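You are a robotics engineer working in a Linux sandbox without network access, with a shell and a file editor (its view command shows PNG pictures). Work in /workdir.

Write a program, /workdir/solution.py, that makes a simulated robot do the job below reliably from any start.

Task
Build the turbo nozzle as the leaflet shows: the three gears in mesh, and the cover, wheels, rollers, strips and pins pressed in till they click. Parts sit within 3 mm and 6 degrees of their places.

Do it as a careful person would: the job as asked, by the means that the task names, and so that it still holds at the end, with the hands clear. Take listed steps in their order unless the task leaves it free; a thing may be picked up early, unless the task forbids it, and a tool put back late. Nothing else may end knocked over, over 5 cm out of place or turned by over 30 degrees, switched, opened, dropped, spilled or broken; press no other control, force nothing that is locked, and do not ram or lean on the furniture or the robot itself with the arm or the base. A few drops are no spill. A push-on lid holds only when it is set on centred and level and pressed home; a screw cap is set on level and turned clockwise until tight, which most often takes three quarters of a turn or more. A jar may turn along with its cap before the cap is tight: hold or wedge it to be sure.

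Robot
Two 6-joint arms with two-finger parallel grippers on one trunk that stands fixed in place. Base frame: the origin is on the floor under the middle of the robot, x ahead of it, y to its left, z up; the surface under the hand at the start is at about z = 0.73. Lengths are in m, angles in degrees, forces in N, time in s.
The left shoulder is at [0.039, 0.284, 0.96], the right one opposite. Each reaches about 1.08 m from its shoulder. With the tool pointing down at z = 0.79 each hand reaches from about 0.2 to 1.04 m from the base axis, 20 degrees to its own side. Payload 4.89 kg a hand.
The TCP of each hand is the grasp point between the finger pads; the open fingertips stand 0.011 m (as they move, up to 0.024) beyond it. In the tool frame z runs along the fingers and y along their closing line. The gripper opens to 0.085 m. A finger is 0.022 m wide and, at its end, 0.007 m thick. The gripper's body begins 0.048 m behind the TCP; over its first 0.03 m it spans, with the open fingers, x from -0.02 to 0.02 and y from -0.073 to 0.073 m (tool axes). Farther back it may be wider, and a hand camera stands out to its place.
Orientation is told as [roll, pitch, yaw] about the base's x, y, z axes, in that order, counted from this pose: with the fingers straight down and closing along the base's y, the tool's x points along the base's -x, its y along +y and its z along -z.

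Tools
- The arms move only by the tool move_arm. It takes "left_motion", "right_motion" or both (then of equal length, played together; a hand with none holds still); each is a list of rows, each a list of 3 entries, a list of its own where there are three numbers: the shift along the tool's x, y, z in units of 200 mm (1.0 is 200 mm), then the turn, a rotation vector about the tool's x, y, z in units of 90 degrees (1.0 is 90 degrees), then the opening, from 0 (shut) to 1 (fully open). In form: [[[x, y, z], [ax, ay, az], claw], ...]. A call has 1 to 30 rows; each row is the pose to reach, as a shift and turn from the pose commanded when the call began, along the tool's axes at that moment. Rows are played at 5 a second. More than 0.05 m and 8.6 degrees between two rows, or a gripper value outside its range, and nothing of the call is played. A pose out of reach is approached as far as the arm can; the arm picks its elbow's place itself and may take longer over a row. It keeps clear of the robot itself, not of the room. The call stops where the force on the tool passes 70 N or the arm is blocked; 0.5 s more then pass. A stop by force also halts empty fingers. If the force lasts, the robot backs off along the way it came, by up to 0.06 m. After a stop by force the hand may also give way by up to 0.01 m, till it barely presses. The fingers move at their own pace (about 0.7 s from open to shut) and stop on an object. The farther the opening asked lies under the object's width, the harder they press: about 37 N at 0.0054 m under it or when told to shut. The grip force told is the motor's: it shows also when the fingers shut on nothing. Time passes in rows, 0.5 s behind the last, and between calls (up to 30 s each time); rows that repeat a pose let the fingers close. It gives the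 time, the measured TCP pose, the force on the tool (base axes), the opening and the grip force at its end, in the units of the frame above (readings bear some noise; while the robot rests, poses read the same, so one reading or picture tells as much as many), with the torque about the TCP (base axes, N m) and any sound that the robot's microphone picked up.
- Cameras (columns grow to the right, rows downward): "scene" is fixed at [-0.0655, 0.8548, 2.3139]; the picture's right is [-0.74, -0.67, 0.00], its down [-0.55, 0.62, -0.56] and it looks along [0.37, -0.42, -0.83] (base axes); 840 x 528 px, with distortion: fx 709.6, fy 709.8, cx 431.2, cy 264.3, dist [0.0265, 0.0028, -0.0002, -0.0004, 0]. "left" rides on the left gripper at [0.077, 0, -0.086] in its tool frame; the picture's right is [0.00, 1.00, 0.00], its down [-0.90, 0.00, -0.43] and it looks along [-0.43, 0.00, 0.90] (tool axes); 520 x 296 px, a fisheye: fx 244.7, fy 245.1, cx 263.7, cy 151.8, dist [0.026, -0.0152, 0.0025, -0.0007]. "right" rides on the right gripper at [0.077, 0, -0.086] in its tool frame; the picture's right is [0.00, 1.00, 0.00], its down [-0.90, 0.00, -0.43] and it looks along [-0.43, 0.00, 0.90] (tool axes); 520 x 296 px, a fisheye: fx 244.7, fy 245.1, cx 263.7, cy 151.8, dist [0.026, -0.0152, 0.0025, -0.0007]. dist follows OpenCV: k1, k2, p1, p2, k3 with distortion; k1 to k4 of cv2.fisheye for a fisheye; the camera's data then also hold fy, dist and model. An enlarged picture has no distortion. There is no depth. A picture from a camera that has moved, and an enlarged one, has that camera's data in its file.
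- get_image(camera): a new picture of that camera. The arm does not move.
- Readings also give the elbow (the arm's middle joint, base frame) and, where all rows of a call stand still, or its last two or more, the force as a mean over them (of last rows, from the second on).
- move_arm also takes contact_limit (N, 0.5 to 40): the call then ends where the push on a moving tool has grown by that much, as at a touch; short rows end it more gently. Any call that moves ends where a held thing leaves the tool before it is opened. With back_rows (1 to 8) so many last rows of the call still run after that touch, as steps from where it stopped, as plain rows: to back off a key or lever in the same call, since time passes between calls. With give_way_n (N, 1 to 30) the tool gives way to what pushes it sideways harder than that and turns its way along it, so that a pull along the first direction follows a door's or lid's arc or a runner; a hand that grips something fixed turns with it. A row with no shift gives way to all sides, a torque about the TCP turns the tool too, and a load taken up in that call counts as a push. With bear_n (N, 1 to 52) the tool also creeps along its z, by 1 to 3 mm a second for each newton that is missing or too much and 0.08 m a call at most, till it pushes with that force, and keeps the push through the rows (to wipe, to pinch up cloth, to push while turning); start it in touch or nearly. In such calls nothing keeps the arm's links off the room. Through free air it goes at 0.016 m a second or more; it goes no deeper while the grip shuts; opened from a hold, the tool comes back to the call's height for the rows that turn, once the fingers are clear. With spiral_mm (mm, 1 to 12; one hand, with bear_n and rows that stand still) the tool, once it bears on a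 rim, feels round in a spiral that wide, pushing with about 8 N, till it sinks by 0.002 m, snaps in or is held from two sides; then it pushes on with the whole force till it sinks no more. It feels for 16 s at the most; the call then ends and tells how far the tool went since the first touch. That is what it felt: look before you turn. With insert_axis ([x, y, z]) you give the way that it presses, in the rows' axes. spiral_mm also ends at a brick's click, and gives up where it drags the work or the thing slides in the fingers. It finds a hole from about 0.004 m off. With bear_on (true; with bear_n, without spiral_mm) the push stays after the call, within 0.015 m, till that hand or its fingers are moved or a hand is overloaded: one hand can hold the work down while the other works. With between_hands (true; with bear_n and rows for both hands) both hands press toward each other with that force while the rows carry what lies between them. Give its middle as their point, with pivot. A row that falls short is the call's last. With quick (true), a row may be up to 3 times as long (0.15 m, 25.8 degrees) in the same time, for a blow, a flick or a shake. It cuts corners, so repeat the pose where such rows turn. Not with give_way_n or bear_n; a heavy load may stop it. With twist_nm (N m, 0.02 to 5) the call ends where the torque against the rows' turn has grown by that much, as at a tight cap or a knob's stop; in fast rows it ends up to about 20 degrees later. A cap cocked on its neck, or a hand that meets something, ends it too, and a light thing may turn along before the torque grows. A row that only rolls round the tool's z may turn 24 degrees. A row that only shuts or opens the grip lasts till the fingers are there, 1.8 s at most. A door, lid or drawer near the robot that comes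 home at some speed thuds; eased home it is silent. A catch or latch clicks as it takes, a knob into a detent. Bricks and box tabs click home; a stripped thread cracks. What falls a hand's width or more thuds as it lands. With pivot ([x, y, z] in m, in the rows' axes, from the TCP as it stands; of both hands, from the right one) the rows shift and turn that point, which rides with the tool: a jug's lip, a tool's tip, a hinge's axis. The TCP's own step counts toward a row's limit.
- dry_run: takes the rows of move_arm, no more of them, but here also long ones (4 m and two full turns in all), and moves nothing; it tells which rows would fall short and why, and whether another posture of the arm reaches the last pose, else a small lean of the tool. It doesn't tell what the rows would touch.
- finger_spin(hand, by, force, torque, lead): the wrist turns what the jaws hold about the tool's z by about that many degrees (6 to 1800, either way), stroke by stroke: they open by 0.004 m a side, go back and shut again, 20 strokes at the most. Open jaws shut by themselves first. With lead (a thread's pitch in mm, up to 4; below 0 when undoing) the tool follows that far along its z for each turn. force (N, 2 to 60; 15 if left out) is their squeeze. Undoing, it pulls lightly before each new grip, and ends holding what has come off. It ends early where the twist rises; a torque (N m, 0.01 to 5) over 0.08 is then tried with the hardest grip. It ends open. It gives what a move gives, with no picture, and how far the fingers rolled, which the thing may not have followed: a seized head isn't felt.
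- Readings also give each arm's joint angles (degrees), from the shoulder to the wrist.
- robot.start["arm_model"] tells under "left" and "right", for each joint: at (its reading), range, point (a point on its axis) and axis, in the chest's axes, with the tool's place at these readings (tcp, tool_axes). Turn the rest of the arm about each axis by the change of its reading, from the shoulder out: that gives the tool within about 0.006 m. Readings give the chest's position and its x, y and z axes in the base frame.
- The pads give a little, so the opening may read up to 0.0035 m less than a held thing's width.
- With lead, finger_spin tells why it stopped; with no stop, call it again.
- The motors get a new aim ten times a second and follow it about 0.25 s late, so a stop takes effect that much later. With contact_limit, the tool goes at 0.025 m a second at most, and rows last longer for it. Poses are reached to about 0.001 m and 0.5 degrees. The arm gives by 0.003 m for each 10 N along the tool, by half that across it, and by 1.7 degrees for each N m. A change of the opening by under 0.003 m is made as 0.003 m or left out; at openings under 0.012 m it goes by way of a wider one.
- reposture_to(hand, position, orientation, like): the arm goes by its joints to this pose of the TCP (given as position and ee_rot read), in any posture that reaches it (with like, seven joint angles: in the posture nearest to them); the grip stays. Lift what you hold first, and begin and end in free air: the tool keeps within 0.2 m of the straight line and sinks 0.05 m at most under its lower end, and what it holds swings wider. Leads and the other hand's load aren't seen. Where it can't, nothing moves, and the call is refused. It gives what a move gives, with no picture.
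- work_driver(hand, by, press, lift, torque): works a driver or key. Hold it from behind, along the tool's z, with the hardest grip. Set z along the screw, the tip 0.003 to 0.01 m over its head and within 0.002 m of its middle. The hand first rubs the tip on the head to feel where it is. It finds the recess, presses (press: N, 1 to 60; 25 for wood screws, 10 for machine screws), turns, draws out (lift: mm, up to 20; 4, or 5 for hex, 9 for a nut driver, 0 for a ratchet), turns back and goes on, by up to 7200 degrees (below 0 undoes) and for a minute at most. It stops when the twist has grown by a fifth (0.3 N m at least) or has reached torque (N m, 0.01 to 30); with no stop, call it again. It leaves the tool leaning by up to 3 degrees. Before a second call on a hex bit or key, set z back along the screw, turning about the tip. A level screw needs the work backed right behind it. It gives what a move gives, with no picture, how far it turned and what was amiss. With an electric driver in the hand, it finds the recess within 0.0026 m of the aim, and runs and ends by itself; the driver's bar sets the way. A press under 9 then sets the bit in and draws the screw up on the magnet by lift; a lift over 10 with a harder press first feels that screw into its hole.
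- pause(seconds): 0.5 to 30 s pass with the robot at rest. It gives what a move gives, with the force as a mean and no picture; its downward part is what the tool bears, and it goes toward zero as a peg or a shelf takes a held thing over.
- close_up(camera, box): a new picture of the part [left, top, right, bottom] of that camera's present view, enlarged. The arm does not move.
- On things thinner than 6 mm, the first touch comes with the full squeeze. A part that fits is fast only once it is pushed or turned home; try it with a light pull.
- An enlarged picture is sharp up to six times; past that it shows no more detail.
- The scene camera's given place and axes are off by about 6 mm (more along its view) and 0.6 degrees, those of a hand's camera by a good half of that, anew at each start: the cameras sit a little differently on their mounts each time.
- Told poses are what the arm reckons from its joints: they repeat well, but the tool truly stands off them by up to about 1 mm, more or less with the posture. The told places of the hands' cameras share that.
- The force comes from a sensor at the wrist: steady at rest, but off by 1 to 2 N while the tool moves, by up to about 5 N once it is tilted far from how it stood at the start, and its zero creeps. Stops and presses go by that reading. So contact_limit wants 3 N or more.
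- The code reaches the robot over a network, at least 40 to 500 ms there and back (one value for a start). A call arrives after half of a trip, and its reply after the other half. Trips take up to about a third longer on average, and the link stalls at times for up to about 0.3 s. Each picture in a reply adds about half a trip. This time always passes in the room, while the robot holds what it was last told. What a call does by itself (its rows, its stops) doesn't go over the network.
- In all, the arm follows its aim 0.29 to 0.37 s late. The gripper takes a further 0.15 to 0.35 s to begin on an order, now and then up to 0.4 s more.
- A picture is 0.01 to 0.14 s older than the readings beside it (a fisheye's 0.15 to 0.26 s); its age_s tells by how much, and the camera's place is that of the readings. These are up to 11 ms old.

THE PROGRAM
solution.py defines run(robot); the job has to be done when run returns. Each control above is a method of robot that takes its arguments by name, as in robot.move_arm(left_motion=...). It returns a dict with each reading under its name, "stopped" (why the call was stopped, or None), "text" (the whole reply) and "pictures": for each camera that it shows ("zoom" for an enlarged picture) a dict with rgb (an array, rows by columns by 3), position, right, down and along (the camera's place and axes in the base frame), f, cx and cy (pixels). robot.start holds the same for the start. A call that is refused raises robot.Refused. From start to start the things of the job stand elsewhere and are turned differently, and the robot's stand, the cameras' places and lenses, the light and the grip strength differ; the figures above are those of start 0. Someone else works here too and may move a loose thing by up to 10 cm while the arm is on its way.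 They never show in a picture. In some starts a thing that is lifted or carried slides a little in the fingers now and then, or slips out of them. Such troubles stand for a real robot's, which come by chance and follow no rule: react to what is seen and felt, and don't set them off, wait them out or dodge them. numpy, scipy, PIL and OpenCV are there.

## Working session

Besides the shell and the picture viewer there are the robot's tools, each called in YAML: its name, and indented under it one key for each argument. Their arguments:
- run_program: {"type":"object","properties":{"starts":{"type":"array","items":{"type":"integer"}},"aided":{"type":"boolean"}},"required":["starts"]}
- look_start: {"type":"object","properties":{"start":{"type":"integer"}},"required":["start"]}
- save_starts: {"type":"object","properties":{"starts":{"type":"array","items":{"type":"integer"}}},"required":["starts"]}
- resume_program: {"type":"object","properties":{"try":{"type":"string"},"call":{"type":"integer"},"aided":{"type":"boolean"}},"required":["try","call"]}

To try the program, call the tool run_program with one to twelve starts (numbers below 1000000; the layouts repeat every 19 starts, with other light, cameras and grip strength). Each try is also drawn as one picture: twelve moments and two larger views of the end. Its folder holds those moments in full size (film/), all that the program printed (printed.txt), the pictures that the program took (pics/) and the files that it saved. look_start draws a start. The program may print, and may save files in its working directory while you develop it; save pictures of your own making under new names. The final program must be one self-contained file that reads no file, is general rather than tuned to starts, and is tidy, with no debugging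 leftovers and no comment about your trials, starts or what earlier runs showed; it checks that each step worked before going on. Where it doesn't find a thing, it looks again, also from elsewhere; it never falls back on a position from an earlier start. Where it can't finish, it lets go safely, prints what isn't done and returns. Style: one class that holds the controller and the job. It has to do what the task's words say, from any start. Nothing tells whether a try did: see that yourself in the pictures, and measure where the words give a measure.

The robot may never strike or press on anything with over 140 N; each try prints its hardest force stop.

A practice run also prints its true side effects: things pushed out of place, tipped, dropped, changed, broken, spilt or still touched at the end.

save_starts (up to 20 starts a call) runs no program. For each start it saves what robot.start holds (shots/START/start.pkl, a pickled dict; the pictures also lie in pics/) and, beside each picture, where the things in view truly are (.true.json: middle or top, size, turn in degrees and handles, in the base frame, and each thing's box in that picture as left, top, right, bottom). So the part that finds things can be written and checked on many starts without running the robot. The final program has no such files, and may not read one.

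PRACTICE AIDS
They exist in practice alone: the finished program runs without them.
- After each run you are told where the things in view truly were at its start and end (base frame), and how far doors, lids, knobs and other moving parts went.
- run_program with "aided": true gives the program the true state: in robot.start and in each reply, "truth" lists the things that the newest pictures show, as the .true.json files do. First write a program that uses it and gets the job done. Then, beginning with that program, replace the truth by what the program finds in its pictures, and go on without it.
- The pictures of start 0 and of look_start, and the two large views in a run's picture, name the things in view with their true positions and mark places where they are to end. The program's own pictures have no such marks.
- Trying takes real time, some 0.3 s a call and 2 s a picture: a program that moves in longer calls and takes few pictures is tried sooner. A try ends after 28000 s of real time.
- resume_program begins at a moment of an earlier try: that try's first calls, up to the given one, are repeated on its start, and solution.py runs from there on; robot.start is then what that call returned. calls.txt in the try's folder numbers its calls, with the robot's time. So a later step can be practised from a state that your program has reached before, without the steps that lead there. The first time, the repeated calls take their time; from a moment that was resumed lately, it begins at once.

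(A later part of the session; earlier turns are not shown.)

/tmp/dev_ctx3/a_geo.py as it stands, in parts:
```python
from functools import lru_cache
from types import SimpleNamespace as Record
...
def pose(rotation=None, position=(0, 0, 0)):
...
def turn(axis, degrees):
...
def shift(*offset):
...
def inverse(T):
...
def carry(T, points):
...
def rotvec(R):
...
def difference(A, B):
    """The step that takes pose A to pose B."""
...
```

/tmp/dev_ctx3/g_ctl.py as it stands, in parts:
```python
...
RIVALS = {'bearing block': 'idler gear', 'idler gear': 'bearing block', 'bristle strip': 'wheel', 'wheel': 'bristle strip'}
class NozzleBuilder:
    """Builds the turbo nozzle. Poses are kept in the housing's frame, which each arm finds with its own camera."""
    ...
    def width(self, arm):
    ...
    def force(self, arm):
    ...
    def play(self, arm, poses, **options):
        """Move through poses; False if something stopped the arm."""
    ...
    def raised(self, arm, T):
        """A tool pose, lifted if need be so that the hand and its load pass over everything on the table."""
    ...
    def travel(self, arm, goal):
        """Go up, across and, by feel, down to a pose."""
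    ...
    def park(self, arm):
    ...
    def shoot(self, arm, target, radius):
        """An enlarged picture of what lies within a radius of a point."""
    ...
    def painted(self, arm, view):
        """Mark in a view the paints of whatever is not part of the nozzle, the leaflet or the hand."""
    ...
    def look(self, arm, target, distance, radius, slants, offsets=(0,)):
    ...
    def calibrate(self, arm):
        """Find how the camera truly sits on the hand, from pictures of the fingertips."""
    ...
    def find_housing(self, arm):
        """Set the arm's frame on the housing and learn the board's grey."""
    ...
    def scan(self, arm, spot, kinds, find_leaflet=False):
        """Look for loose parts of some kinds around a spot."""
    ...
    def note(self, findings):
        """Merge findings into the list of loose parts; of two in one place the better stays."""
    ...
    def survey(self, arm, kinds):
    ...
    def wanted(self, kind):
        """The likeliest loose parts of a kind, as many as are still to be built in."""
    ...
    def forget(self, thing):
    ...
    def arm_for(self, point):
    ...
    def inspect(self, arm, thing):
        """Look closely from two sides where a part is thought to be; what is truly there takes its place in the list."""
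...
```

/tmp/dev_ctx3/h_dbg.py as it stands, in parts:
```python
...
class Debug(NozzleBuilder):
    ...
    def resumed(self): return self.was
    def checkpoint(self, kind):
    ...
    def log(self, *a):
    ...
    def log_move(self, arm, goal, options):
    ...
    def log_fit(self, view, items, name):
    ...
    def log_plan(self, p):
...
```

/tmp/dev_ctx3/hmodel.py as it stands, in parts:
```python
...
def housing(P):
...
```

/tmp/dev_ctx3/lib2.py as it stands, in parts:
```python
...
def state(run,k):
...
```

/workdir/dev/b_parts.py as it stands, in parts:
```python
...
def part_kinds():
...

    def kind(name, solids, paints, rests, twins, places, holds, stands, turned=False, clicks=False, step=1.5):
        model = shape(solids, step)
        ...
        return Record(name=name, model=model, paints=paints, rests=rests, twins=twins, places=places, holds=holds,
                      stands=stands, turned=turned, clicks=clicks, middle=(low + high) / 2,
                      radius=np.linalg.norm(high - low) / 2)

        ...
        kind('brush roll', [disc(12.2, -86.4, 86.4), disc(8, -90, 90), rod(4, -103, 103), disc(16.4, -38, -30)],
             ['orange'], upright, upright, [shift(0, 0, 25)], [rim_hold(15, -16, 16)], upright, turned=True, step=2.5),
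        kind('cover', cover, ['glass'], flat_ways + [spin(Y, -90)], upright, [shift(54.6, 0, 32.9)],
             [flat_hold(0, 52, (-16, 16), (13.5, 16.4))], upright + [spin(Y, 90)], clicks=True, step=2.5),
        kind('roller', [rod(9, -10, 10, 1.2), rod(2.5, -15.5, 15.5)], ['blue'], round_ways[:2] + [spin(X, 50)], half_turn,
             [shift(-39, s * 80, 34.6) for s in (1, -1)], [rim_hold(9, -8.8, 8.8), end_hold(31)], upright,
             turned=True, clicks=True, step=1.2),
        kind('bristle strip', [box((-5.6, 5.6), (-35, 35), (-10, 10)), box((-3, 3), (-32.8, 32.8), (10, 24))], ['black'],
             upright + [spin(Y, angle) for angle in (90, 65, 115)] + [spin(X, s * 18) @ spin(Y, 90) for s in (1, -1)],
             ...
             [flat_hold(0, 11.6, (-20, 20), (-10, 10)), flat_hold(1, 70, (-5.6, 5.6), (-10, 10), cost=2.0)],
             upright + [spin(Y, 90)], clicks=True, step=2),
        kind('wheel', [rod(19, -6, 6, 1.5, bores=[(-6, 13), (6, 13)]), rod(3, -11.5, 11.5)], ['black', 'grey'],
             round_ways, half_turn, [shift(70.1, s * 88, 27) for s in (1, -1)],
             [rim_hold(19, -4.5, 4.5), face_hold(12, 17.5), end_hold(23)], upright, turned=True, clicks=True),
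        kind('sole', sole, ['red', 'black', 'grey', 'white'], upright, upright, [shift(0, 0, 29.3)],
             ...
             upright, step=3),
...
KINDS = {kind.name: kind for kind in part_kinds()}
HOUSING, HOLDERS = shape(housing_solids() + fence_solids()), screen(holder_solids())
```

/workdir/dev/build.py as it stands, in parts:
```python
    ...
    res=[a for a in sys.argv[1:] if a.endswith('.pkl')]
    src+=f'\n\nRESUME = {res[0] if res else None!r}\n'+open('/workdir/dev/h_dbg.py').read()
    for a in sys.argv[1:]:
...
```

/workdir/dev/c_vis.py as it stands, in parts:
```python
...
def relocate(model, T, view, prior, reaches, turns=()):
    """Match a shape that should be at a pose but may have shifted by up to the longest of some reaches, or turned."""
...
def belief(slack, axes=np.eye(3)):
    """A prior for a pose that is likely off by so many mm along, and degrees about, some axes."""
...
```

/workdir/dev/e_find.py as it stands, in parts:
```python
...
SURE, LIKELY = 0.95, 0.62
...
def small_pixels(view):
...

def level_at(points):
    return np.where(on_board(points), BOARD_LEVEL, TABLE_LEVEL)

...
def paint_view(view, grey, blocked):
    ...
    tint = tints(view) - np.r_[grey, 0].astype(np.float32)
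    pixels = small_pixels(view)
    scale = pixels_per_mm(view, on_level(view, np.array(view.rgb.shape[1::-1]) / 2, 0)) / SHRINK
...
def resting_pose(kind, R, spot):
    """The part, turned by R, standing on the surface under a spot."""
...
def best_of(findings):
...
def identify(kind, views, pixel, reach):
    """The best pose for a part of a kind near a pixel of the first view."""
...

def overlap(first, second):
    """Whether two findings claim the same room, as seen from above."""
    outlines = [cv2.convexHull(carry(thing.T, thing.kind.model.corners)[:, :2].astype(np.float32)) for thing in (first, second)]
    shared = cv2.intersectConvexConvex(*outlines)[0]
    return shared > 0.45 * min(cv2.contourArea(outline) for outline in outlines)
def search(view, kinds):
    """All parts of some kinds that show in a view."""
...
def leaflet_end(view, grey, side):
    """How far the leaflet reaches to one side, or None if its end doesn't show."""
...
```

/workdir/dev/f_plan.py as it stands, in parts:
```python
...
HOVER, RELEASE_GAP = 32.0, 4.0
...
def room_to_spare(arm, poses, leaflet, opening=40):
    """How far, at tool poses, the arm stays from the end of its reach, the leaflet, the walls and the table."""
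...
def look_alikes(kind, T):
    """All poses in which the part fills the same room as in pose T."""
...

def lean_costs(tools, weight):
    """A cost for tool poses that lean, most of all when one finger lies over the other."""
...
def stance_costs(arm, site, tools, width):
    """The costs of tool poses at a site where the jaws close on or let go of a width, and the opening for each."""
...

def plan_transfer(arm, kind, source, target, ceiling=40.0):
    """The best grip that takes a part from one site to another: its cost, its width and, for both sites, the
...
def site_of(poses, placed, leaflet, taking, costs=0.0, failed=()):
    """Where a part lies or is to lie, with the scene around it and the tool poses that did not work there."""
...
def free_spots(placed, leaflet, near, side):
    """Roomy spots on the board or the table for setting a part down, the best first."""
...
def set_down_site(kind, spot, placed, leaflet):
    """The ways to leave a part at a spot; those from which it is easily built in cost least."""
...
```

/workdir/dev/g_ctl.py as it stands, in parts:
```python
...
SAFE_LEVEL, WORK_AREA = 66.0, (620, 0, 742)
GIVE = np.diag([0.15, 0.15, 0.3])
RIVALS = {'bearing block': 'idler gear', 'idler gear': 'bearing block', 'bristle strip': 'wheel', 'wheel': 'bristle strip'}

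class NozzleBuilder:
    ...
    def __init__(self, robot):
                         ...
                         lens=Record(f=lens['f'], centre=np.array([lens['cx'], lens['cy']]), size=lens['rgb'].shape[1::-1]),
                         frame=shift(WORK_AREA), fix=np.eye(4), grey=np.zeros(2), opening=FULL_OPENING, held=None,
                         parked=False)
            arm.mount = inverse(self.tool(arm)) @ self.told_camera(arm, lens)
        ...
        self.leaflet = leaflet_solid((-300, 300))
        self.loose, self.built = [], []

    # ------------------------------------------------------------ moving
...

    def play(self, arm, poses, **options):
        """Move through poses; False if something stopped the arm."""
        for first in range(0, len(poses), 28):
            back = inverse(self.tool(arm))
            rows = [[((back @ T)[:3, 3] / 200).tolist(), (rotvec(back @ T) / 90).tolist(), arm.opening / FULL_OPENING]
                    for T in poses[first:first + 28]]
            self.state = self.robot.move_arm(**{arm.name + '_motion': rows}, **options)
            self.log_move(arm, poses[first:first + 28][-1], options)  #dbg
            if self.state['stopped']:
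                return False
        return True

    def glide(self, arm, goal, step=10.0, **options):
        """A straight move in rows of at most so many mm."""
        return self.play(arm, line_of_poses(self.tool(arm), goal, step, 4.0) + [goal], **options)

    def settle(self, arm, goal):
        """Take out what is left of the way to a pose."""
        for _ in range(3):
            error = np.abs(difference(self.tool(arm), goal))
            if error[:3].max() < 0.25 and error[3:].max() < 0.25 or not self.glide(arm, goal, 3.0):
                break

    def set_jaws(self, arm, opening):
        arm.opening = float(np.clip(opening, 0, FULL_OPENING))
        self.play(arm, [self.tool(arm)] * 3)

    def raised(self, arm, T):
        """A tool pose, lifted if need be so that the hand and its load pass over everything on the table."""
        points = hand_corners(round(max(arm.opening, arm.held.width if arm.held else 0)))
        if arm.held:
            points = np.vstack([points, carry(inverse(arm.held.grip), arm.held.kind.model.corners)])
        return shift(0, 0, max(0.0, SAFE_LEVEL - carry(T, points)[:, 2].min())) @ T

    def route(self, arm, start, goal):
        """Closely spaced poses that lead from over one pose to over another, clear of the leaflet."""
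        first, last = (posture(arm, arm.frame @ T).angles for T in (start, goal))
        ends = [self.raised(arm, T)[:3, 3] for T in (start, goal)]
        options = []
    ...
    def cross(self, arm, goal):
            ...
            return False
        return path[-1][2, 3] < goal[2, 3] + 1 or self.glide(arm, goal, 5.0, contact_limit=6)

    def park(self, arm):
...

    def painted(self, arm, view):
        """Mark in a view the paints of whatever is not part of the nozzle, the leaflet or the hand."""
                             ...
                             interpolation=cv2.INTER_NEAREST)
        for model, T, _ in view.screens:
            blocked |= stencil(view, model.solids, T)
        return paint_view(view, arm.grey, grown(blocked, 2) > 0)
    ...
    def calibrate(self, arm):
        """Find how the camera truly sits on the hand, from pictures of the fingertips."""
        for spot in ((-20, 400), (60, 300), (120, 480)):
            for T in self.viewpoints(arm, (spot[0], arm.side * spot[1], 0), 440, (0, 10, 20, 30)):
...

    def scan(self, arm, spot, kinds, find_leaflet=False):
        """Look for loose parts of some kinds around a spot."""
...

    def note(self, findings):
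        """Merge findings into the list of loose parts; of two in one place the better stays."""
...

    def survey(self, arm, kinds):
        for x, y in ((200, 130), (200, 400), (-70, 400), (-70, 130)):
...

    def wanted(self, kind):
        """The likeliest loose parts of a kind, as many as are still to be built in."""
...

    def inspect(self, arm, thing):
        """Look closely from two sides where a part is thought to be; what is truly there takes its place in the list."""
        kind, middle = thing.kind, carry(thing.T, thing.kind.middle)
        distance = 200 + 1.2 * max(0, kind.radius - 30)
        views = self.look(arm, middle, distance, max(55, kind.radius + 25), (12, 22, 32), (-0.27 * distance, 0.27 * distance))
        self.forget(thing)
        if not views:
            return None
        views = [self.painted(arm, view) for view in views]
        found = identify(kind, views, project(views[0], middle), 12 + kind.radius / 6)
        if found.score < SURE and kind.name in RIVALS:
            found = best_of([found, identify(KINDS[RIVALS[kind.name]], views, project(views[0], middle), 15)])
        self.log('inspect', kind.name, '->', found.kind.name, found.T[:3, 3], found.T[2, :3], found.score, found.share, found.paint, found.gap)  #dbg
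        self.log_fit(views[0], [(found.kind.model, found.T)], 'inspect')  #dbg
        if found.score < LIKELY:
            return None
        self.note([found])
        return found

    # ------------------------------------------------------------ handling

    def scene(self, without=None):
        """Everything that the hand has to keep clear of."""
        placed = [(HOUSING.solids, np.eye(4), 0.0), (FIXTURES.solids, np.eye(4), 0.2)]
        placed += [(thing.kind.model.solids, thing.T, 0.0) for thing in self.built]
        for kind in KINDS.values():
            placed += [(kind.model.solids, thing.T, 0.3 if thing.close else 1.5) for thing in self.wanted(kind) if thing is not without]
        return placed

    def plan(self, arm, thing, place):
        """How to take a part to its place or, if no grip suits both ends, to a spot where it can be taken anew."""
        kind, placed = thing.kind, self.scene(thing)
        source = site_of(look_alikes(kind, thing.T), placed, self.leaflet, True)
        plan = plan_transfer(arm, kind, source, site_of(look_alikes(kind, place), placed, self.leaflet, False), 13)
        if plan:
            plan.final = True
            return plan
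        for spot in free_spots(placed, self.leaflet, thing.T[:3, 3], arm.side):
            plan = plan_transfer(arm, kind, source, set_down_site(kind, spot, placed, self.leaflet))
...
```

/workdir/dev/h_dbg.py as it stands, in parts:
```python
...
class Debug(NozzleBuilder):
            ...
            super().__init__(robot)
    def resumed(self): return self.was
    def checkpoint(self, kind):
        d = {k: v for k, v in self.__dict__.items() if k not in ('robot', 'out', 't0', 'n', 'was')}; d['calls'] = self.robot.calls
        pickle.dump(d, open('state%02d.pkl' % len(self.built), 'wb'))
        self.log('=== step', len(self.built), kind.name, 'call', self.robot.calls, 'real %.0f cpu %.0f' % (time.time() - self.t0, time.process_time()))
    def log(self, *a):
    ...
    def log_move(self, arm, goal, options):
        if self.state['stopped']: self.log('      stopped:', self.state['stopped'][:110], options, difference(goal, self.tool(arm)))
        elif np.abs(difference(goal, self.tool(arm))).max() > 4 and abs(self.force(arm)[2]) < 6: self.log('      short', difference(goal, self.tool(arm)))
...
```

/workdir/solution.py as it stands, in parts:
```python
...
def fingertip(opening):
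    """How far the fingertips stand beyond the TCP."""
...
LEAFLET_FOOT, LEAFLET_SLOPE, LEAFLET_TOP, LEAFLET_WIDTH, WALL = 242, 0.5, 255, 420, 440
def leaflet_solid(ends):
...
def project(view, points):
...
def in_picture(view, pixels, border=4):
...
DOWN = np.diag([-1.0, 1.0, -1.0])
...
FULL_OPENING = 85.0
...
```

View /workdir/pics/m.png

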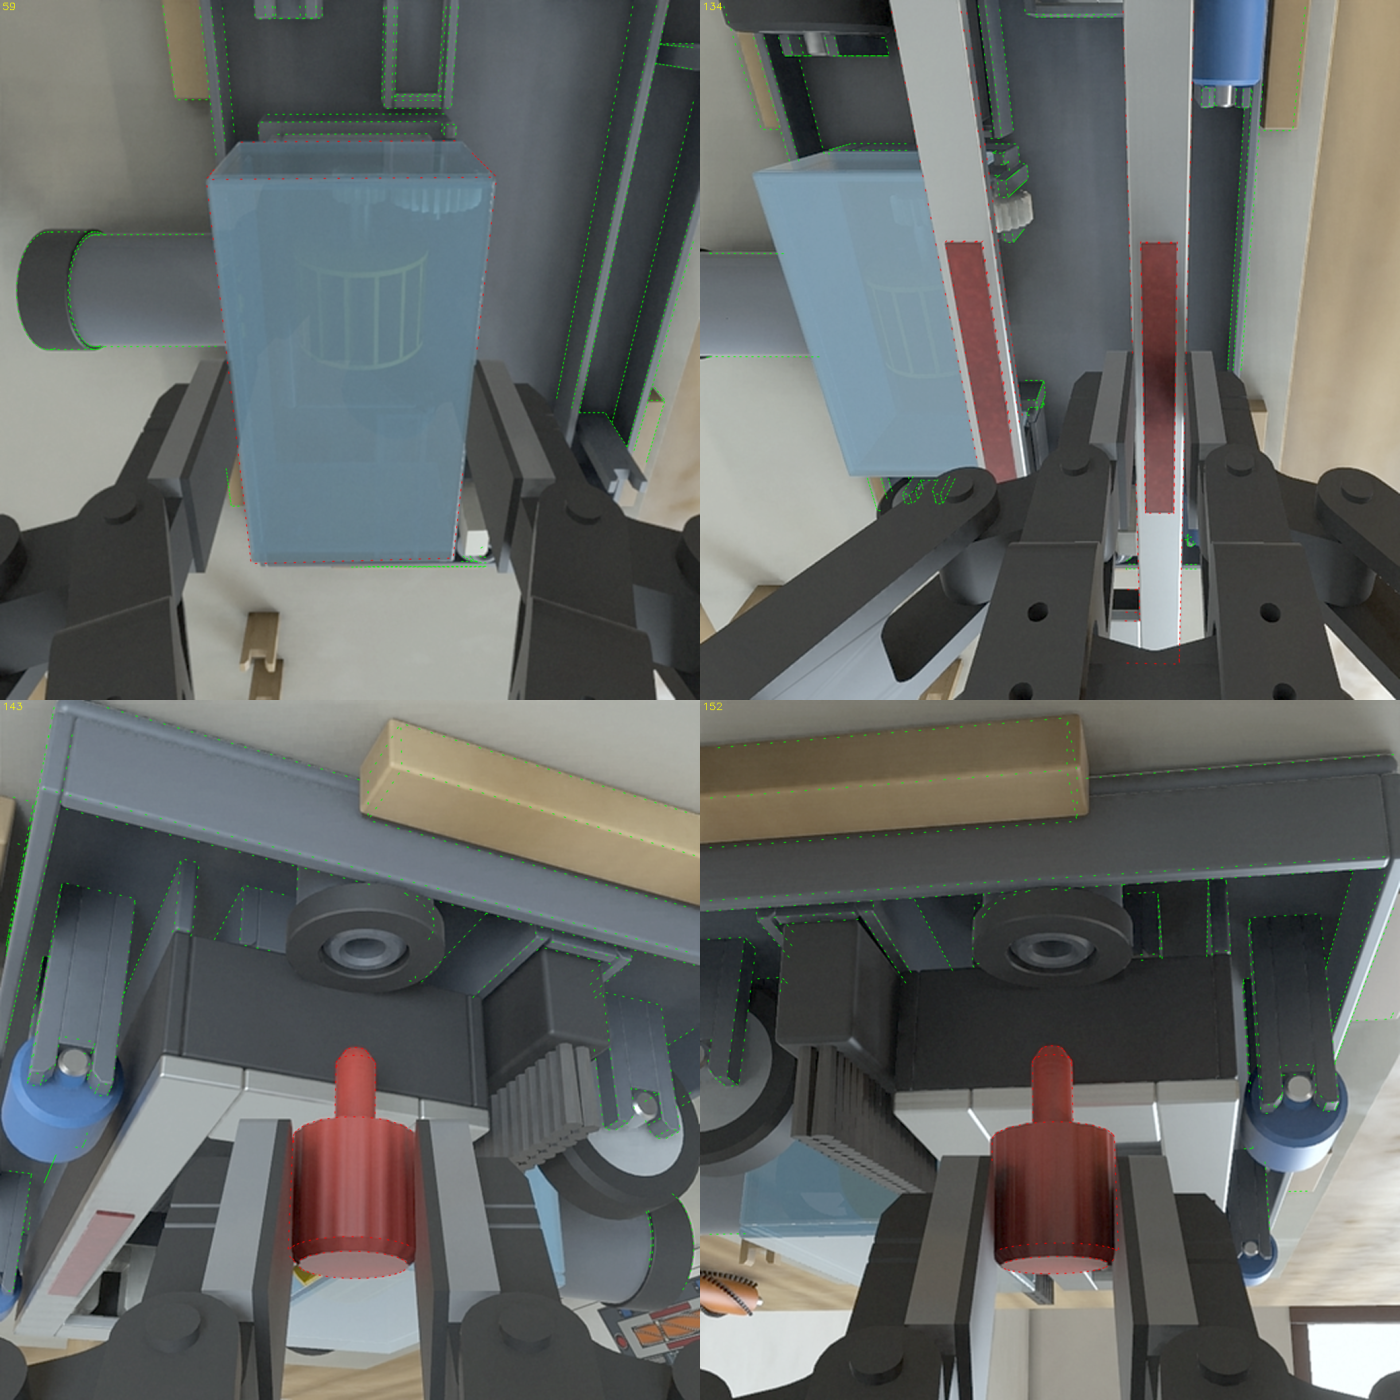

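```bash
cd /workdir; python3 - <<'E'
s=open('dev/g_ctl.py').read()
def sub(a,b):
    global s
    assert a in s,a; s=s.replace(a,b,1)
def cut(a,b,new):
    global s
    i,j=s.index(a),s.index(b); s=s[:i]+new+s[j:]
sub("GIVE = np.diag([0.15, 0.15, 0.3])\n","PUSHES = (8, 14, 20, 26, 32, 38)\n")
sub("        self.loose, self.built = [], []\n","        self.loose, self.built, self.leads, self.failed = [], [], [], []\n        self.clicked = False\n")
sub("held=None,\n                         parked=False)","held=None,\n                         parked=False, idle_force=0.0)")
cut("    def play(self","    def raised(self",'''    def play(self, arm, poses, **options):
        """Move through poses; False if something stopped the arm."""
        for first in range(0, len(poses), 28):
            back = inverse(self.tool(arm))
            rows = [[((back @ T)[:3, 3] / 200).tolist(), (rotvec(back @ T) / 90).tolist(), arm.opening / FULL_OPENING]
                    for T in poses[first:first + 28]]
            try:
                self.state = self.robot.move_arm(**{arm.name + '_motion': rows}, **options)
            except self.robot.Refused as error:
                self.log('REFUSED', error)  #dbg
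                return False
            self.log_move(arm, poses[first:first + 28][-1], options)  #dbg
            self.clicked |= bool(re.search('heard.*(snap|click)', self.state['text']))
            if self.state['stopped']:
                return False
        return True

    def glide(self, arm, goal, step=10.0, **options):
        """A straight move in rows of at most so many mm."""
        return self.play(arm, line_of_poses(self.tool(arm), goal, step, 4.0), **options)

    def descend(self, arm, goal, step, limit):
        """Go by feel from above a pose to it, and take out the sideways error on the first few mm."""
        over = shift(0, 0, max(self.tool(arm)[2, 3] - goal[2, 3] - step, 0)) @ goal
        poses = line_of_poses(self.tool(arm), over, 1.5 * step, 4.0) + line_of_poses(over, goal, step)
        return self.play(arm, poses, contact_limit=limit)

    def bear(self, arm, newtons, rows=5, **options):
        """Push straight down with a force, which stays on afterward."""
        tool = self.tool(arm)
        return self.play(arm, [tool] * rows, bear_n=float(np.clip(newtons + arm.idle_force, 1, 52)),
                         insert_axis=(-tool[2, :3]).tolist(), **options)

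    def set_jaws(self, arm, opening):
        arm.opening = float(np.clip(opening, 0, FULL_OPENING))
        self.play(arm, [self.tool(arm)] * 2)

''')
sub("        return path[-1][2, 3] < goal[2, 3] + 1 or self.glide(arm, goal, 5.0, contact_limit=6)\n",
"""        if path[-1][2, 3] > goal[2, 3] + 1 and not self.glide(arm, goal, 5.0, contact_limit=6):
            return False
        arm.idle_force = self.force(arm)[2]
        return True
""")
cut("    def painted(self","        pixels = small_pixels(view)",'''    def painted(self, arm, view, inside=False):
        """Mark in a view the paints of whatever is not the leaflet, the hand, a built-in part or, unless its inside
        is searched, the housing."""
        view.screens += [(thing.kind.model, thing.T, 0.0) for thing in self.built] + [(HOUSING, np.eye(4), 0.0)]
''')
sub("        for model, T, _ in view.screens:\n            blocked |=","        for model, T, _ in view.screens[:-1] if inside else view.screens:\n            blocked |=")
cut("    def scan(self","    def note(self",'''    def scan(self, arm, spot, kinds, find_leaflet=False, inside=False):
        """Look for loose parts of some kinds around a spot."""
        for view in self.look(arm, (*spot, 0), 460, 178, (0, 10, 20, 30, 40) if spot[0] < 100 else (15, 25, 35, 45)):
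            end = leaflet_end(view, arm.grey, arm.side) if find_leaflet else None
            if end is not None:
                self.leaflet = leaflet_solid(sorted((end, end - arm.side * LEAFLET_WIDTH)))
            found = search(self.painted(arm, view, inside), kinds)
            self.log('scan', np.array(spot), [(t.kind.name, t.T[:3, 3].round().tolist(), round(t.score, 2)) for t in found], 'pic', self.n)  #dbg
            self.note(found)

''')
cut("    def survey(self","    def wanted(self",'''    def survey(self, arm):
        for x, y in SURVEY:
            self.scan(arm, (x, arm.side * y), KINDS.values(), find_leaflet=(x, y) == SURVEY[0])

    def hunt(self, kind):
        """Look for a missing part: where it was last known, in the housing, and then all over."""
        spots = [(spot, False) for spot in self.leads[::-1]] + [((20, 0), True)]
        spots += [((x, side * y), False) for x, y in SURVEY + SECOND_SURVEY for side in (1, -1)]
        self.leads = []
        for spot, inside in spots:
            self.scan(self.arm_for(spot), spot, [kind], inside=inside)
            if self.wanted(kind):
                return True
        return False

''')
sub("RIVALS =","SURVEY, SECOND_SURVEY = [(200, 130), (200, 400), (-70, 400), (-70, 130)], [(60, 260), (-200, 110), (-200, 380), (300, 380), (60, 500)]\nRIVALS =")
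cut("    def inspect(self","    # ------------------------------------------------------------ handling",'''    def inspect(self, arm, thing):
        """Look closely from two sides where a part is thought to be; what is truly there takes its place in the list."""
        kind, middle = thing.kind, carry(thing.T, thing.kind.middle)
        distance = 200 + 1.2 * max(0, kind.radius - 30)
        views = self.look(arm, middle, distance, max(60, kind.radius + 25), (12, 22, 32), (-0.27 * distance, 0.27 * distance))
        self.forget(thing)
        if not views:
            return None
        views = [self.painted(arm, view, in_housing(middle)) for view in views]
        found = self.recognise(thing, views)
        self.log('inspect', kind.name, '->', found.kind.name, found.T[:3, 3], found.T[2, :3], found.score, found.share, found.paint, found.gap, 'pic', self.n)  #dbg
        self.log_fit(views[0], [(found.kind.model, found.T)], 'inspect')  #dbg
        if found.score < LIKELY:
            return None
        for other in [other for other in self.in_the_way() if not other.close and gap_between(other, found) < 30]:
            if all(in_picture(view, project(view, carry(other.T, other.kind.middle)), 40) for view in views):
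                beside = self.recognise(other, views)
                self.log('   beside', other.kind.name, '->', beside.kind.name, beside.T[:3, 3], beside.score)  #dbg
                if beside.score > LIKELY + 0.15 and not overlap(beside, found):
                    self.forget(other)
                    self.note([beside])
        self.note([found])
        return found

    @staticmethod
    def recognise(thing, views):
        kind, pixel = thing.kind, project(views[0], carry(thing.T, thing.kind.middle))
        found = identify(kind, views, pixel, 12 + kind.radius / 6)
        if found.score < SURE and kind.name in RIVALS:
            found = best_of([found, identify(KINDS[RIVALS[kind.name]], views, pixel, 15)])
        return found

    def in_the_way(self):
        """The loose parts to reckon with: the likeliest of each kind, and whatever else showed clearly."""
        likeliest = [thing for kind in KINDS.values() for thing in self.wanted(kind)]
        return [thing for thing in self.loose if thing.score > SURE or any(thing is other for other in likeliest)]

''')
i=s.index("    # ------------------------------------------------------------ handling")
s=s[:i]+'''    # ------------------------------------------------------------ planning

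    def scene(self, without=None):
        """Everything that the hand has to keep clear of."""
        placed = [(HOUSING.solids, np.eye(4), 0.0), (HOLDERS.solids, np.eye(4), 0.2)]
        placed += [(thing.kind.model.solids, thing.T, thing.kind.fringe) for thing in self.built]
        return placed + [(thing.kind.model.solids, thing.T, thing.kind.fringe + (0.3 if thing.close else 1.5))
                         for thing in self.in_the_way() if thing is not without]

    def plan(self, arm, thing, place=None):
        """How to take a part to a place or, if no grip suits both ends, to a spot where it can be taken anew."""
        kind, placed = thing.kind, self.scene(thing)
        source = site_of(look_alikes(kind, thing.T), placed, self.leaflet, True, failed=self.failed)
        if place is not None:
            site = site_of(look_alikes(kind, place), placed, self.leaflet, False, failed=self.failed)
            plan = plan_transfer(arm, kind, source, site, 13)
            if plan:
                plan.final, plan.site = True, site
                return plan
        for spot in free_spots(self.scene(), self.leaflet, thing.T[:3, 3], arm.side):
            plan = plan_transfer(arm, kind, source, set_down_site(kind, spot, placed, self.leaflet))
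            if plan:
                plan.final = False
                return plan
        return None

    # ------------------------------------------------------------ handling

    def pick(self, arm, thing, plan):
        """Take a part as planned, after a last look at it from just before the grip."""
        kind = thing.kind
        arm.opening = plan.take.opening
        if not self.travel(arm, plan.take.tool @ shift(0, 0, -HOVER)):
            self.failed.append(plan.take.tool)
            return False
        view = self.shoot(arm, carry(plan.take.part, kind.middle), min(kind.radius + 15, 75))
        view.screens.append((HOUSING, np.eye(4), 0.0))
        fit = relocate(kind.model, plan.take.part, view, belief((1.2, 1.2, 0.5, 1.5, 1.5, 2.0)), (2, 4))
        self.log('before grip', difference(plan.take.part, fit.T), fit.share, fit.total)  #dbg
        self.log_fit(view, [(kind.model, fit.T)], 'pregrip')  #dbg
        if fit.share < 0.35:
            return False
        goal = fit.T @ plan.grip
        way = line_of_poses(goal @ shift(0, 0, 4 - HOVER), goal, 3.5)
        if not self.play(arm, way + [goal], contact_limit=5) and np.linalg.norm(difference(goal, self.tool(arm))[:3]) > 1.5:
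            self.failed.append(plan.take.tool)
            self.glide(arm, goal @ shift(0, 0, -HOVER))
            return False
        self.set_jaws(arm, 0)
        self.log('gripped', plan.width, self.width(arm), self.state[arm.name + '_grasp_force'], self.force(arm), difference(goal, self.tool(arm)))  #dbg
        arm.held = Record(kind=kind, grip=inverse(fit.T) @ self.tool(arm), width=plan.width, taken=goal)
        if not self.holding(arm):
            self.failed.append(plan.take.tool)
            self.let_go(arm, plan.take.opening)
            return False
        self.forget(thing)
        self.glide(arm, shift(0, 0, 18) @ self.tool(arm), 5.0)
        return True

    def holding(self, arm):
        return arm.held is not None and -4.0 < self.width(arm) - arm.held.width < 2.0

    def let_go(self, arm, opening):
        arm.opening, arm.held, tool = opening, None, self.tool(arm)
        self.play(arm, [tool] * 2 + [tool @ shift(0, 0, -back * HOVER) for back in (0.06, 0.2, 0.45, 0.75, 1)])

    def see_held(self, arm, view):
        """Measure how the part sits between the fingers, and return its pose; None if it doesn't show there."""
        held, axes = arm.held, view.tool[:3, :3]
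        expected = view.tool @ inverse(held.grip)
        turns = [angle * axes[:, 1] for angle in (-28, -14, 14, 28)]
        fit = relocate(held.kind.model, expected, view, belief((1.5, 0.4, 0.7, 1, 6, 1), axes), (3, 12), turns)
        self.log('in hand', np.kron(np.eye(2), axes).T @ difference(expected, fit.T), fit.share, fit.total, 'pic', self.n)  #dbg
        if fit.share < 0.4:
            self.log_fit(view, [(held.kind.model, fit.T)], 'lost')  #dbg
            return None
        held.grip = inverse(fit.T) @ view.tool
        return fit.T

    def aim(self, arm, plan):
        """From over its place, the pose for the held part and that for the tool; None if the hold won't do."""
        kind = arm.held.kind
        view = self.shoot(arm, carry(plan.put.part, kind.middle) + 0.5 * HOVER * Z, np.clip(kind.radius + 25, 50, 90))
        seen = self.see_held(arm, view)
        if seen is None:
            return None
        view.screens += [(kind.model, seen, 1.0)] + [(thing.kind.model, thing.T, -0.9) for thing in self.built]
        frame = relocate(HOUSING, np.eye(4), view, belief((1.3, 1.3, 0.6, 0.1, 0.1, 0.25)), (1.5, 3.5))
        self.log('housing here', difference(shift(plan.put.part[:3, 3]), frame.T @ shift(plan.put.part[:3, 3])), frame.share, frame.total)  #dbg
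        self.log_fit(view, [(HOUSING, frame.T), (kind.model, seen)], 'align')  #dbg
        target = rolled_like(kind, plan.put.part, seen)
        if not clear_at(arm, plan.site, target @ arm.held.grip, arm.held.width):
            self.log('NOT CLEAR with this hold')  #dbg
            return None
        return frame.T @ target, frame.T @ target @ arm.held.grip

    def lower(self, arm, goal, feel):
        """Lower the held part toward its place, if need be feeling round for it; True if it has gone in."""
        def height():
            return self.tool(arm)[2, 3] - goal[2, 3]

        kind = arm.held.kind
        self.clicked = False
        if self.descend(arm, shift(0, 0, 17) @ goal, 4.0, 5):
            self.descend(arm, shift(0, 0, -2) @ goal, 2.0, 5)
        self.log('touch', difference(goal, self.tool(arm)), self.force(arm) - arm.idle_force * Z)  #dbg
        if height() > kind.entered and self.holding(arm):
            self.bear(arm, 9, **({'spiral_mm': 4} if feel else {}))
            self.log('   leaned', difference(goal, self.tool(arm)), self.force(arm) - arm.idle_force * Z, self.state['text'].split('\\n')[-1][:200] if feel else '')  #dbg
            self.bear(arm, 1, 3)
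        return self.holding(arm) and (self.clicked or height() < kind.entered)

    def push_home(self, arm, goal):
        """Push ever harder till the click is heard, and ease off again."""
        for newtons in PUSHES:
            if not self.clicked:
                self.bear(arm, newtons)
                self.log('   push', newtons, difference(goal, self.tool(arm)), self.force(arm) - arm.idle_force * Z)  #dbg
        self.bear(arm, 1)
        self.log('   eased', difference(goal, self.tool(arm)), self.force(arm) - arm.idle_force * Z)  #dbg

    def press(self, arm, kind, target):
        """Press on the top of a part that stands in its place, with the fingers shut."""
        top = (*target[:2, 3], carry(target, kind.model.corners)[:, 2].max())
        goal = pose(DOWN, top) @ shift(0, 0, -fingertip(0))
        arm.opening = 0.0
        if self.travel(arm, shift(0, 0, 18) @ goal):
            self.descend(arm, shift(0, 0, -3) @ goal, 2.0, 4)
            self.log('fingers touch', difference(goal, self.tool(arm)))  #dbg
            self.push_home(arm, goal)
            self.glide(arm, shift(0, 0, HOVER) @ goal)

    def sits(self, arm, kind, target):
        """Whether a picture shows the part where it should be."""
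        view = self.shoot(arm, carry(target, kind.middle), np.clip(kind.radius + 25, 50, 90))
        view.screens += [(HOUSING, np.eye(4), -0.9)] + [(thing.kind.model, thing.T, 0.0) for thing in self.built]
        fit = relocate(kind.model, target, view, belief((0.7, 0.7, 3, 3, 3, 2)), (2, 6))
        self.log('seated', difference(target, fit.T), fit.share, fit.total, 'clicked' if self.clicked else '', 'pic', self.n)  #dbg
        self.log_fit(view, [(kind.model, fit.T)], 'seated')  #dbg
        return fit

    def insert(self, arm, plan):
        """Build in the held part. On failure it is still held, or else noted as lying in the housing."""
        kind, hover = arm.held.kind, shift(0, 0, HOVER) @ plan.put.tool
        if not (self.travel(arm, hover) and self.holding(arm)):
            return False
        for attempt in range(3):
            aim = self.aim(arm, plan)
            if aim is None:
                return False
            target, goal = aim
            if self.lower(arm, goal, attempt > 0 or kind.name == 'lock pin'):
                break
            self.glide(arm, shift(0, 0, goal[2, 3] + HOVER - self.tool(arm)[2, 3]) @ self.tool(arm), 5.0)
        else:
            self.failed.append(plan.put.tool)
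            return False
        if kind.clicks:
            self.push_home(arm, goal)
        self.let_go(arm, plan.put.opening)
        fit = self.sits(arm, kind, target)
        if kind.clicks and not self.clicked:
            self.press(arm, kind, target)
            fit = self.sits(arm, kind, target)
        return True

    def set_down(self, arm, target, opening):
        """Put the held part down in a pose."""
        kind = arm.held.kind
        if not (self.travel(arm, shift(0, 0, 14) @ target @ arm.held.grip) and self.holding(arm)):
            return
        view = self.shoot(arm, carry(self.tool(arm) @ inverse(arm.held.grip), kind.middle), min(kind.radius + 15, 75))
        seen = self.see_held(arm, view)
        target = target if seen is None else rolled_like(kind, target, seen)
        self.log_fit(view, [(kind.model, target if seen is None else seen)], 'setdown')  #dbg
        self.descend(arm, shift(0, 0, -4) @ target @ arm.held.grip, 1.5, 3)
        self.log('touch', difference(target @ arm.held.grip, self.tool(arm)), self.force(arm) - arm.idle_force * Z)  #dbg
        self.let_go(arm, opening)
        self.note([Record(kind=kind, T=target, score=2.0, close=True)])

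    def free_hand(self, arm):
        """Lay aside a part that can't go where it should, or note where it left the fingers."""
        self.set_jaws(arm, 0)
        if self.holding(arm):
            held = arm.held
            R = (held.taken @ inverse(held.grip))[:3, :3]
            targets = [resting_pose(held.kind, R, spot) for spot in free_spots(self.scene(), self.leaflet, held.taken[:3, 3], arm.side)]
            target = max(targets, key=lambda T: min(room_to_spare(arm, (T @ held.grip)[None], self.leaflet)[0], 10))
            self.log('LAY ASIDE', target[:3, 3])  #dbg
            self.set_down(arm, target, min(held.width + 10, FULL_OPENING))
        if arm.held:
            self.log('LOST', arm.held.kind.name, self.tool(arm)[:3, 3], self.width(arm))  #dbg
            self.leads += [arm.held.taken[:2, 3], self.tool(arm)[:2, 3]]
            self.let_go(arm, min(arm.held.width + 10, FULL_OPENING))

    def transfer(self, thing, plan):
        """Carry out a plan; True if it has built the part in."""
        arm, done = plan.arm, False
        self.log_plan(plan)  #dbg
        if self.pick(arm, thing, plan):
            if plan.final:
                done = self.insert(arm, plan)
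            else:
                self.set_down(arm, plan.put.part, plan.put.opening)
        if arm.held:
            self.free_hand(arm)
        return done

    # ------------------------------------------------------------ the job

    def make_room(self, arm, thing):
        """Move away a neighbour that keeps the fingers from a part."""
        others = [other for other in self.in_the_way() if other is not thing and gap_between(other, thing) < 25]
        for other in sorted(others, key=lambda other: gap_between(other, thing)):
            other = self.inspect(arm, other)
            plan = other and self.plan(arm, other)
            if plan:
                self.transfer(other, plan)
                return True
        return False

    def build_in(self, kind, place):
        for attempt in range(10):
            if not self.wanted(kind) and not self.hunt(kind):
                return False
            guess = self.wanted(kind)[0]
            arm = self.arm_for(guess.T[:3, 3])
            thing = self.inspect(arm, guess)
            if thing is None or thing.kind is not kind:
                self.leads.append(guess.T[:2, 3])
                continue
            plan = self.plan(arm, thing, place)
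            if plan is None and abs(thing.T[1, 3]) < 200:
                plan = self.plan(self.arm_for(-thing.T[:3, 3]), thing, place)
            if plan is None:
                self.log('plan NONE')  #dbg
                thing.score = LIKELY
                self.make_room(arm, thing)
            elif self.transfer(thing, plan):
                return True
        return False

    def prepare(self):
        """Each arm checks its camera, finds the housing and looks over its side of the table."""
        for arm in self.arms[::-1]:
            if not (self.calibrate(arm) and self.find_housing(arm)):
                return False
            self.survey(arm)
        return True

    def run(self):
        steps = [(kind, place) for kind in KINDS.values() for place in kind.places]
        steps = self.pick_steps(steps)  #dbg
        if self.prepare():
            for kind, place in steps[len(self.built):]:
                self.checkpoint(kind)  #dbg
                if not self.build_in(kind, place):
                    break
                self.built.append(Record(kind=kind, T=place))
                self.failed = []
        self.checkpoint(None)  #dbg
        for arm in self.arms:
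            if not arm.parked:
                self.park(arm)
        missing = [kind.name for kind, _ in steps[len(self.built):]]
        print('Not built in: ' + ', '.join(missing) + '.' if missing else 'The turbo nozzle is built.')


def run(robot):
    cv2.setNumThreads(1)
    Debug(robot).run(); return  #dbg
    NozzleBuilder(robot).run()
'''
sub("for spot in ((-20, 400), (60, 300), (120, 480)):","for spot in ((-20, 400), (60, 300), (120, 400)):")
open('dev/g_ctl.py','w').write(s)

def subf(f,a,b):
    s=open(f).read(); assert a in s,(f,a); open(f,'w').write(s.replace(a,b,1))
subf('dev/a_geo.py',"from functools","import re\nfrom functools")
f='dev/b_parts.py'
subf(f,"turned=False, clicks=False, step=1.5):","turned=False, clicks=False, entered=2.5, fringe=0.0,\n             step=1.5):")
subf(f,"clicks=clicks, middle","clicks=clicks, entered=entered, fringe=fringe, middle")
subf(f,"upright, turned=True, step=2.5)","upright, turned=True, fringe=2.5,\n             step=2.5)")
subf(f,"clicks=True, step=2.5)","clicks=True, entered=8.5, step=2.5)")
subf(f,"turned=True, clicks=True, step=1.2),\n        kind('bristle","turned=True, clicks=True, entered=6.0, step=1.2),\n        kind('bristle")
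subf(f,"clicks=True, step=2)","clicks=True, entered=5.0, step=2)")
subf(f,"turned=True, clicks=True),","turned=True, clicks=True,\n             entered=6.0),")
subf(f,"turned=True, clicks=True, step=1.2),\n    ]","turned=True, clicks=True, entered=11.5, step=1.2),\n    ]")
f='dev/e_find.py'
subf(f,'''def overlap(first, second):
    """Whether two findings claim the same room, as seen from above."""
    outlines = [cv2.convexHull(carry(thing.T, thing.kind.model.corners)[:, :2].astype(np.float32)) for thing in (first, second)]
''','''def footprint(thing):
    return cv2.convexHull(carry(thing.T, thing.kind.model.corners)[:, :2].astype(np.float32))


def gap_between(first, second):
    """How far two findings lie apart, as seen from above."""
    outlines = [footprint(first), footprint(second)]
    return min(-cv2.pointPolygonTest(outline, corner.tolist(), True)
               for outline, other in (outlines, outlines[::-1]) for corner in other[:, 0])


def overlap(first, second):
    """Whether two findings claim the same room, as seen from above."""
    outlines = [footprint(first), footprint(second)]
''')
subf(f,"def level_at(",'''def in_housing(point):
    return -55 < point[0] < 97 and abs(point[1]) < 139


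def level_at(''')
f='dev/f_plan.py'
subf(f,"def lean_costs(",'''def rolled_like(kind, T, other):
    """A turned part's pose, rolled about its axis to come nearest to another pose."""
    return T @ turn(Y, rotvec(inverse(T) @ other)[1]) if kind.turned else T


def lean_costs(''')
subf(f,"def plan_transfer(",'''def clear_at(arm, site, tool, width):
    """Whether the hand fits at a site in a pose that was not planned; the fingertips may just graze."""
    tools = np.array([shift(offset) @ tool for offset in 1.2 * np.array([Z, Z + X, Z - X, Z + Y, Z - Y])])
    return np.isfinite(stance_costs(arm, site, tools, width)[0] + lean_costs(tools, 0.0)).any()


def plan_transfer(''')
f='dev/h_dbg.py'
subf(f,"    def resumed(self): return self.was\n","    def prepare(self): return self.was or super().prepare()\n    def pick_steps(self, steps): return steps\n")
subf(f,"len(self.built), kind.name, 'call'","len(self.built), kind and kind.name, 'call'")
subf(f,"self.state['stopped'][:110]","self.state['stopped'][:14 if 'contact_limit' in options else 150]")
E
cat > dev/x2.py <<'E'
def pick_steps(self, steps):
    return [steps[i] for i in (5, 8, 12, 13)]
Debug.pick_steps = pick_steps
E
python3 dev/build.py dev/x2.py; grep -n "stopped" runs/013_start0/log.txt | cut -c1-150 | sort -k3 | uniq -f2 | head -8; python3 -m pyflakes solution.py 2>&1 | head
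```

```text
1809 lines
268: 1372       stopped: stopped in row 12 (right hand): the force on the tool changed by as much as was asked; the commanded pose now  {'contact_limi
286: 1434       stopped: stopped in row 13 (right hand): the force on the tool changed by as much as was asked; the commanded pose now  {'contact_limi
76:  476       stopped: stopped in row 14 (left hand): the force on the tool changed by as much as was asked; the commanded pose now l {'contact_limit
113:  605       stopped: stopped in row 14 (right hand): the force on the tool changed by as much as was asked; the commanded pose now  {'contact_limi
195:  982       stopped: stopped in row 15 (right hand): the force on the tool changed by as much as was asked; the commanded pose now  {'contact_limi
172:  879       stopped: stopped in row 16 (right hand): the force on the tool changed by as much as was asked; the commanded pose now  {'contact_limi
12:  135       stopped: stopped in row 17 (left hand): the force on the tool changed by as much as was asked; the commanded pose now l {'contact_limit
121:  652       stopped: stopped in row 17 (right hand): the force on the tool changed by as much as was asked; the commanded pose now  {'contact_limi
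python3.13: No module named pyflakes
```

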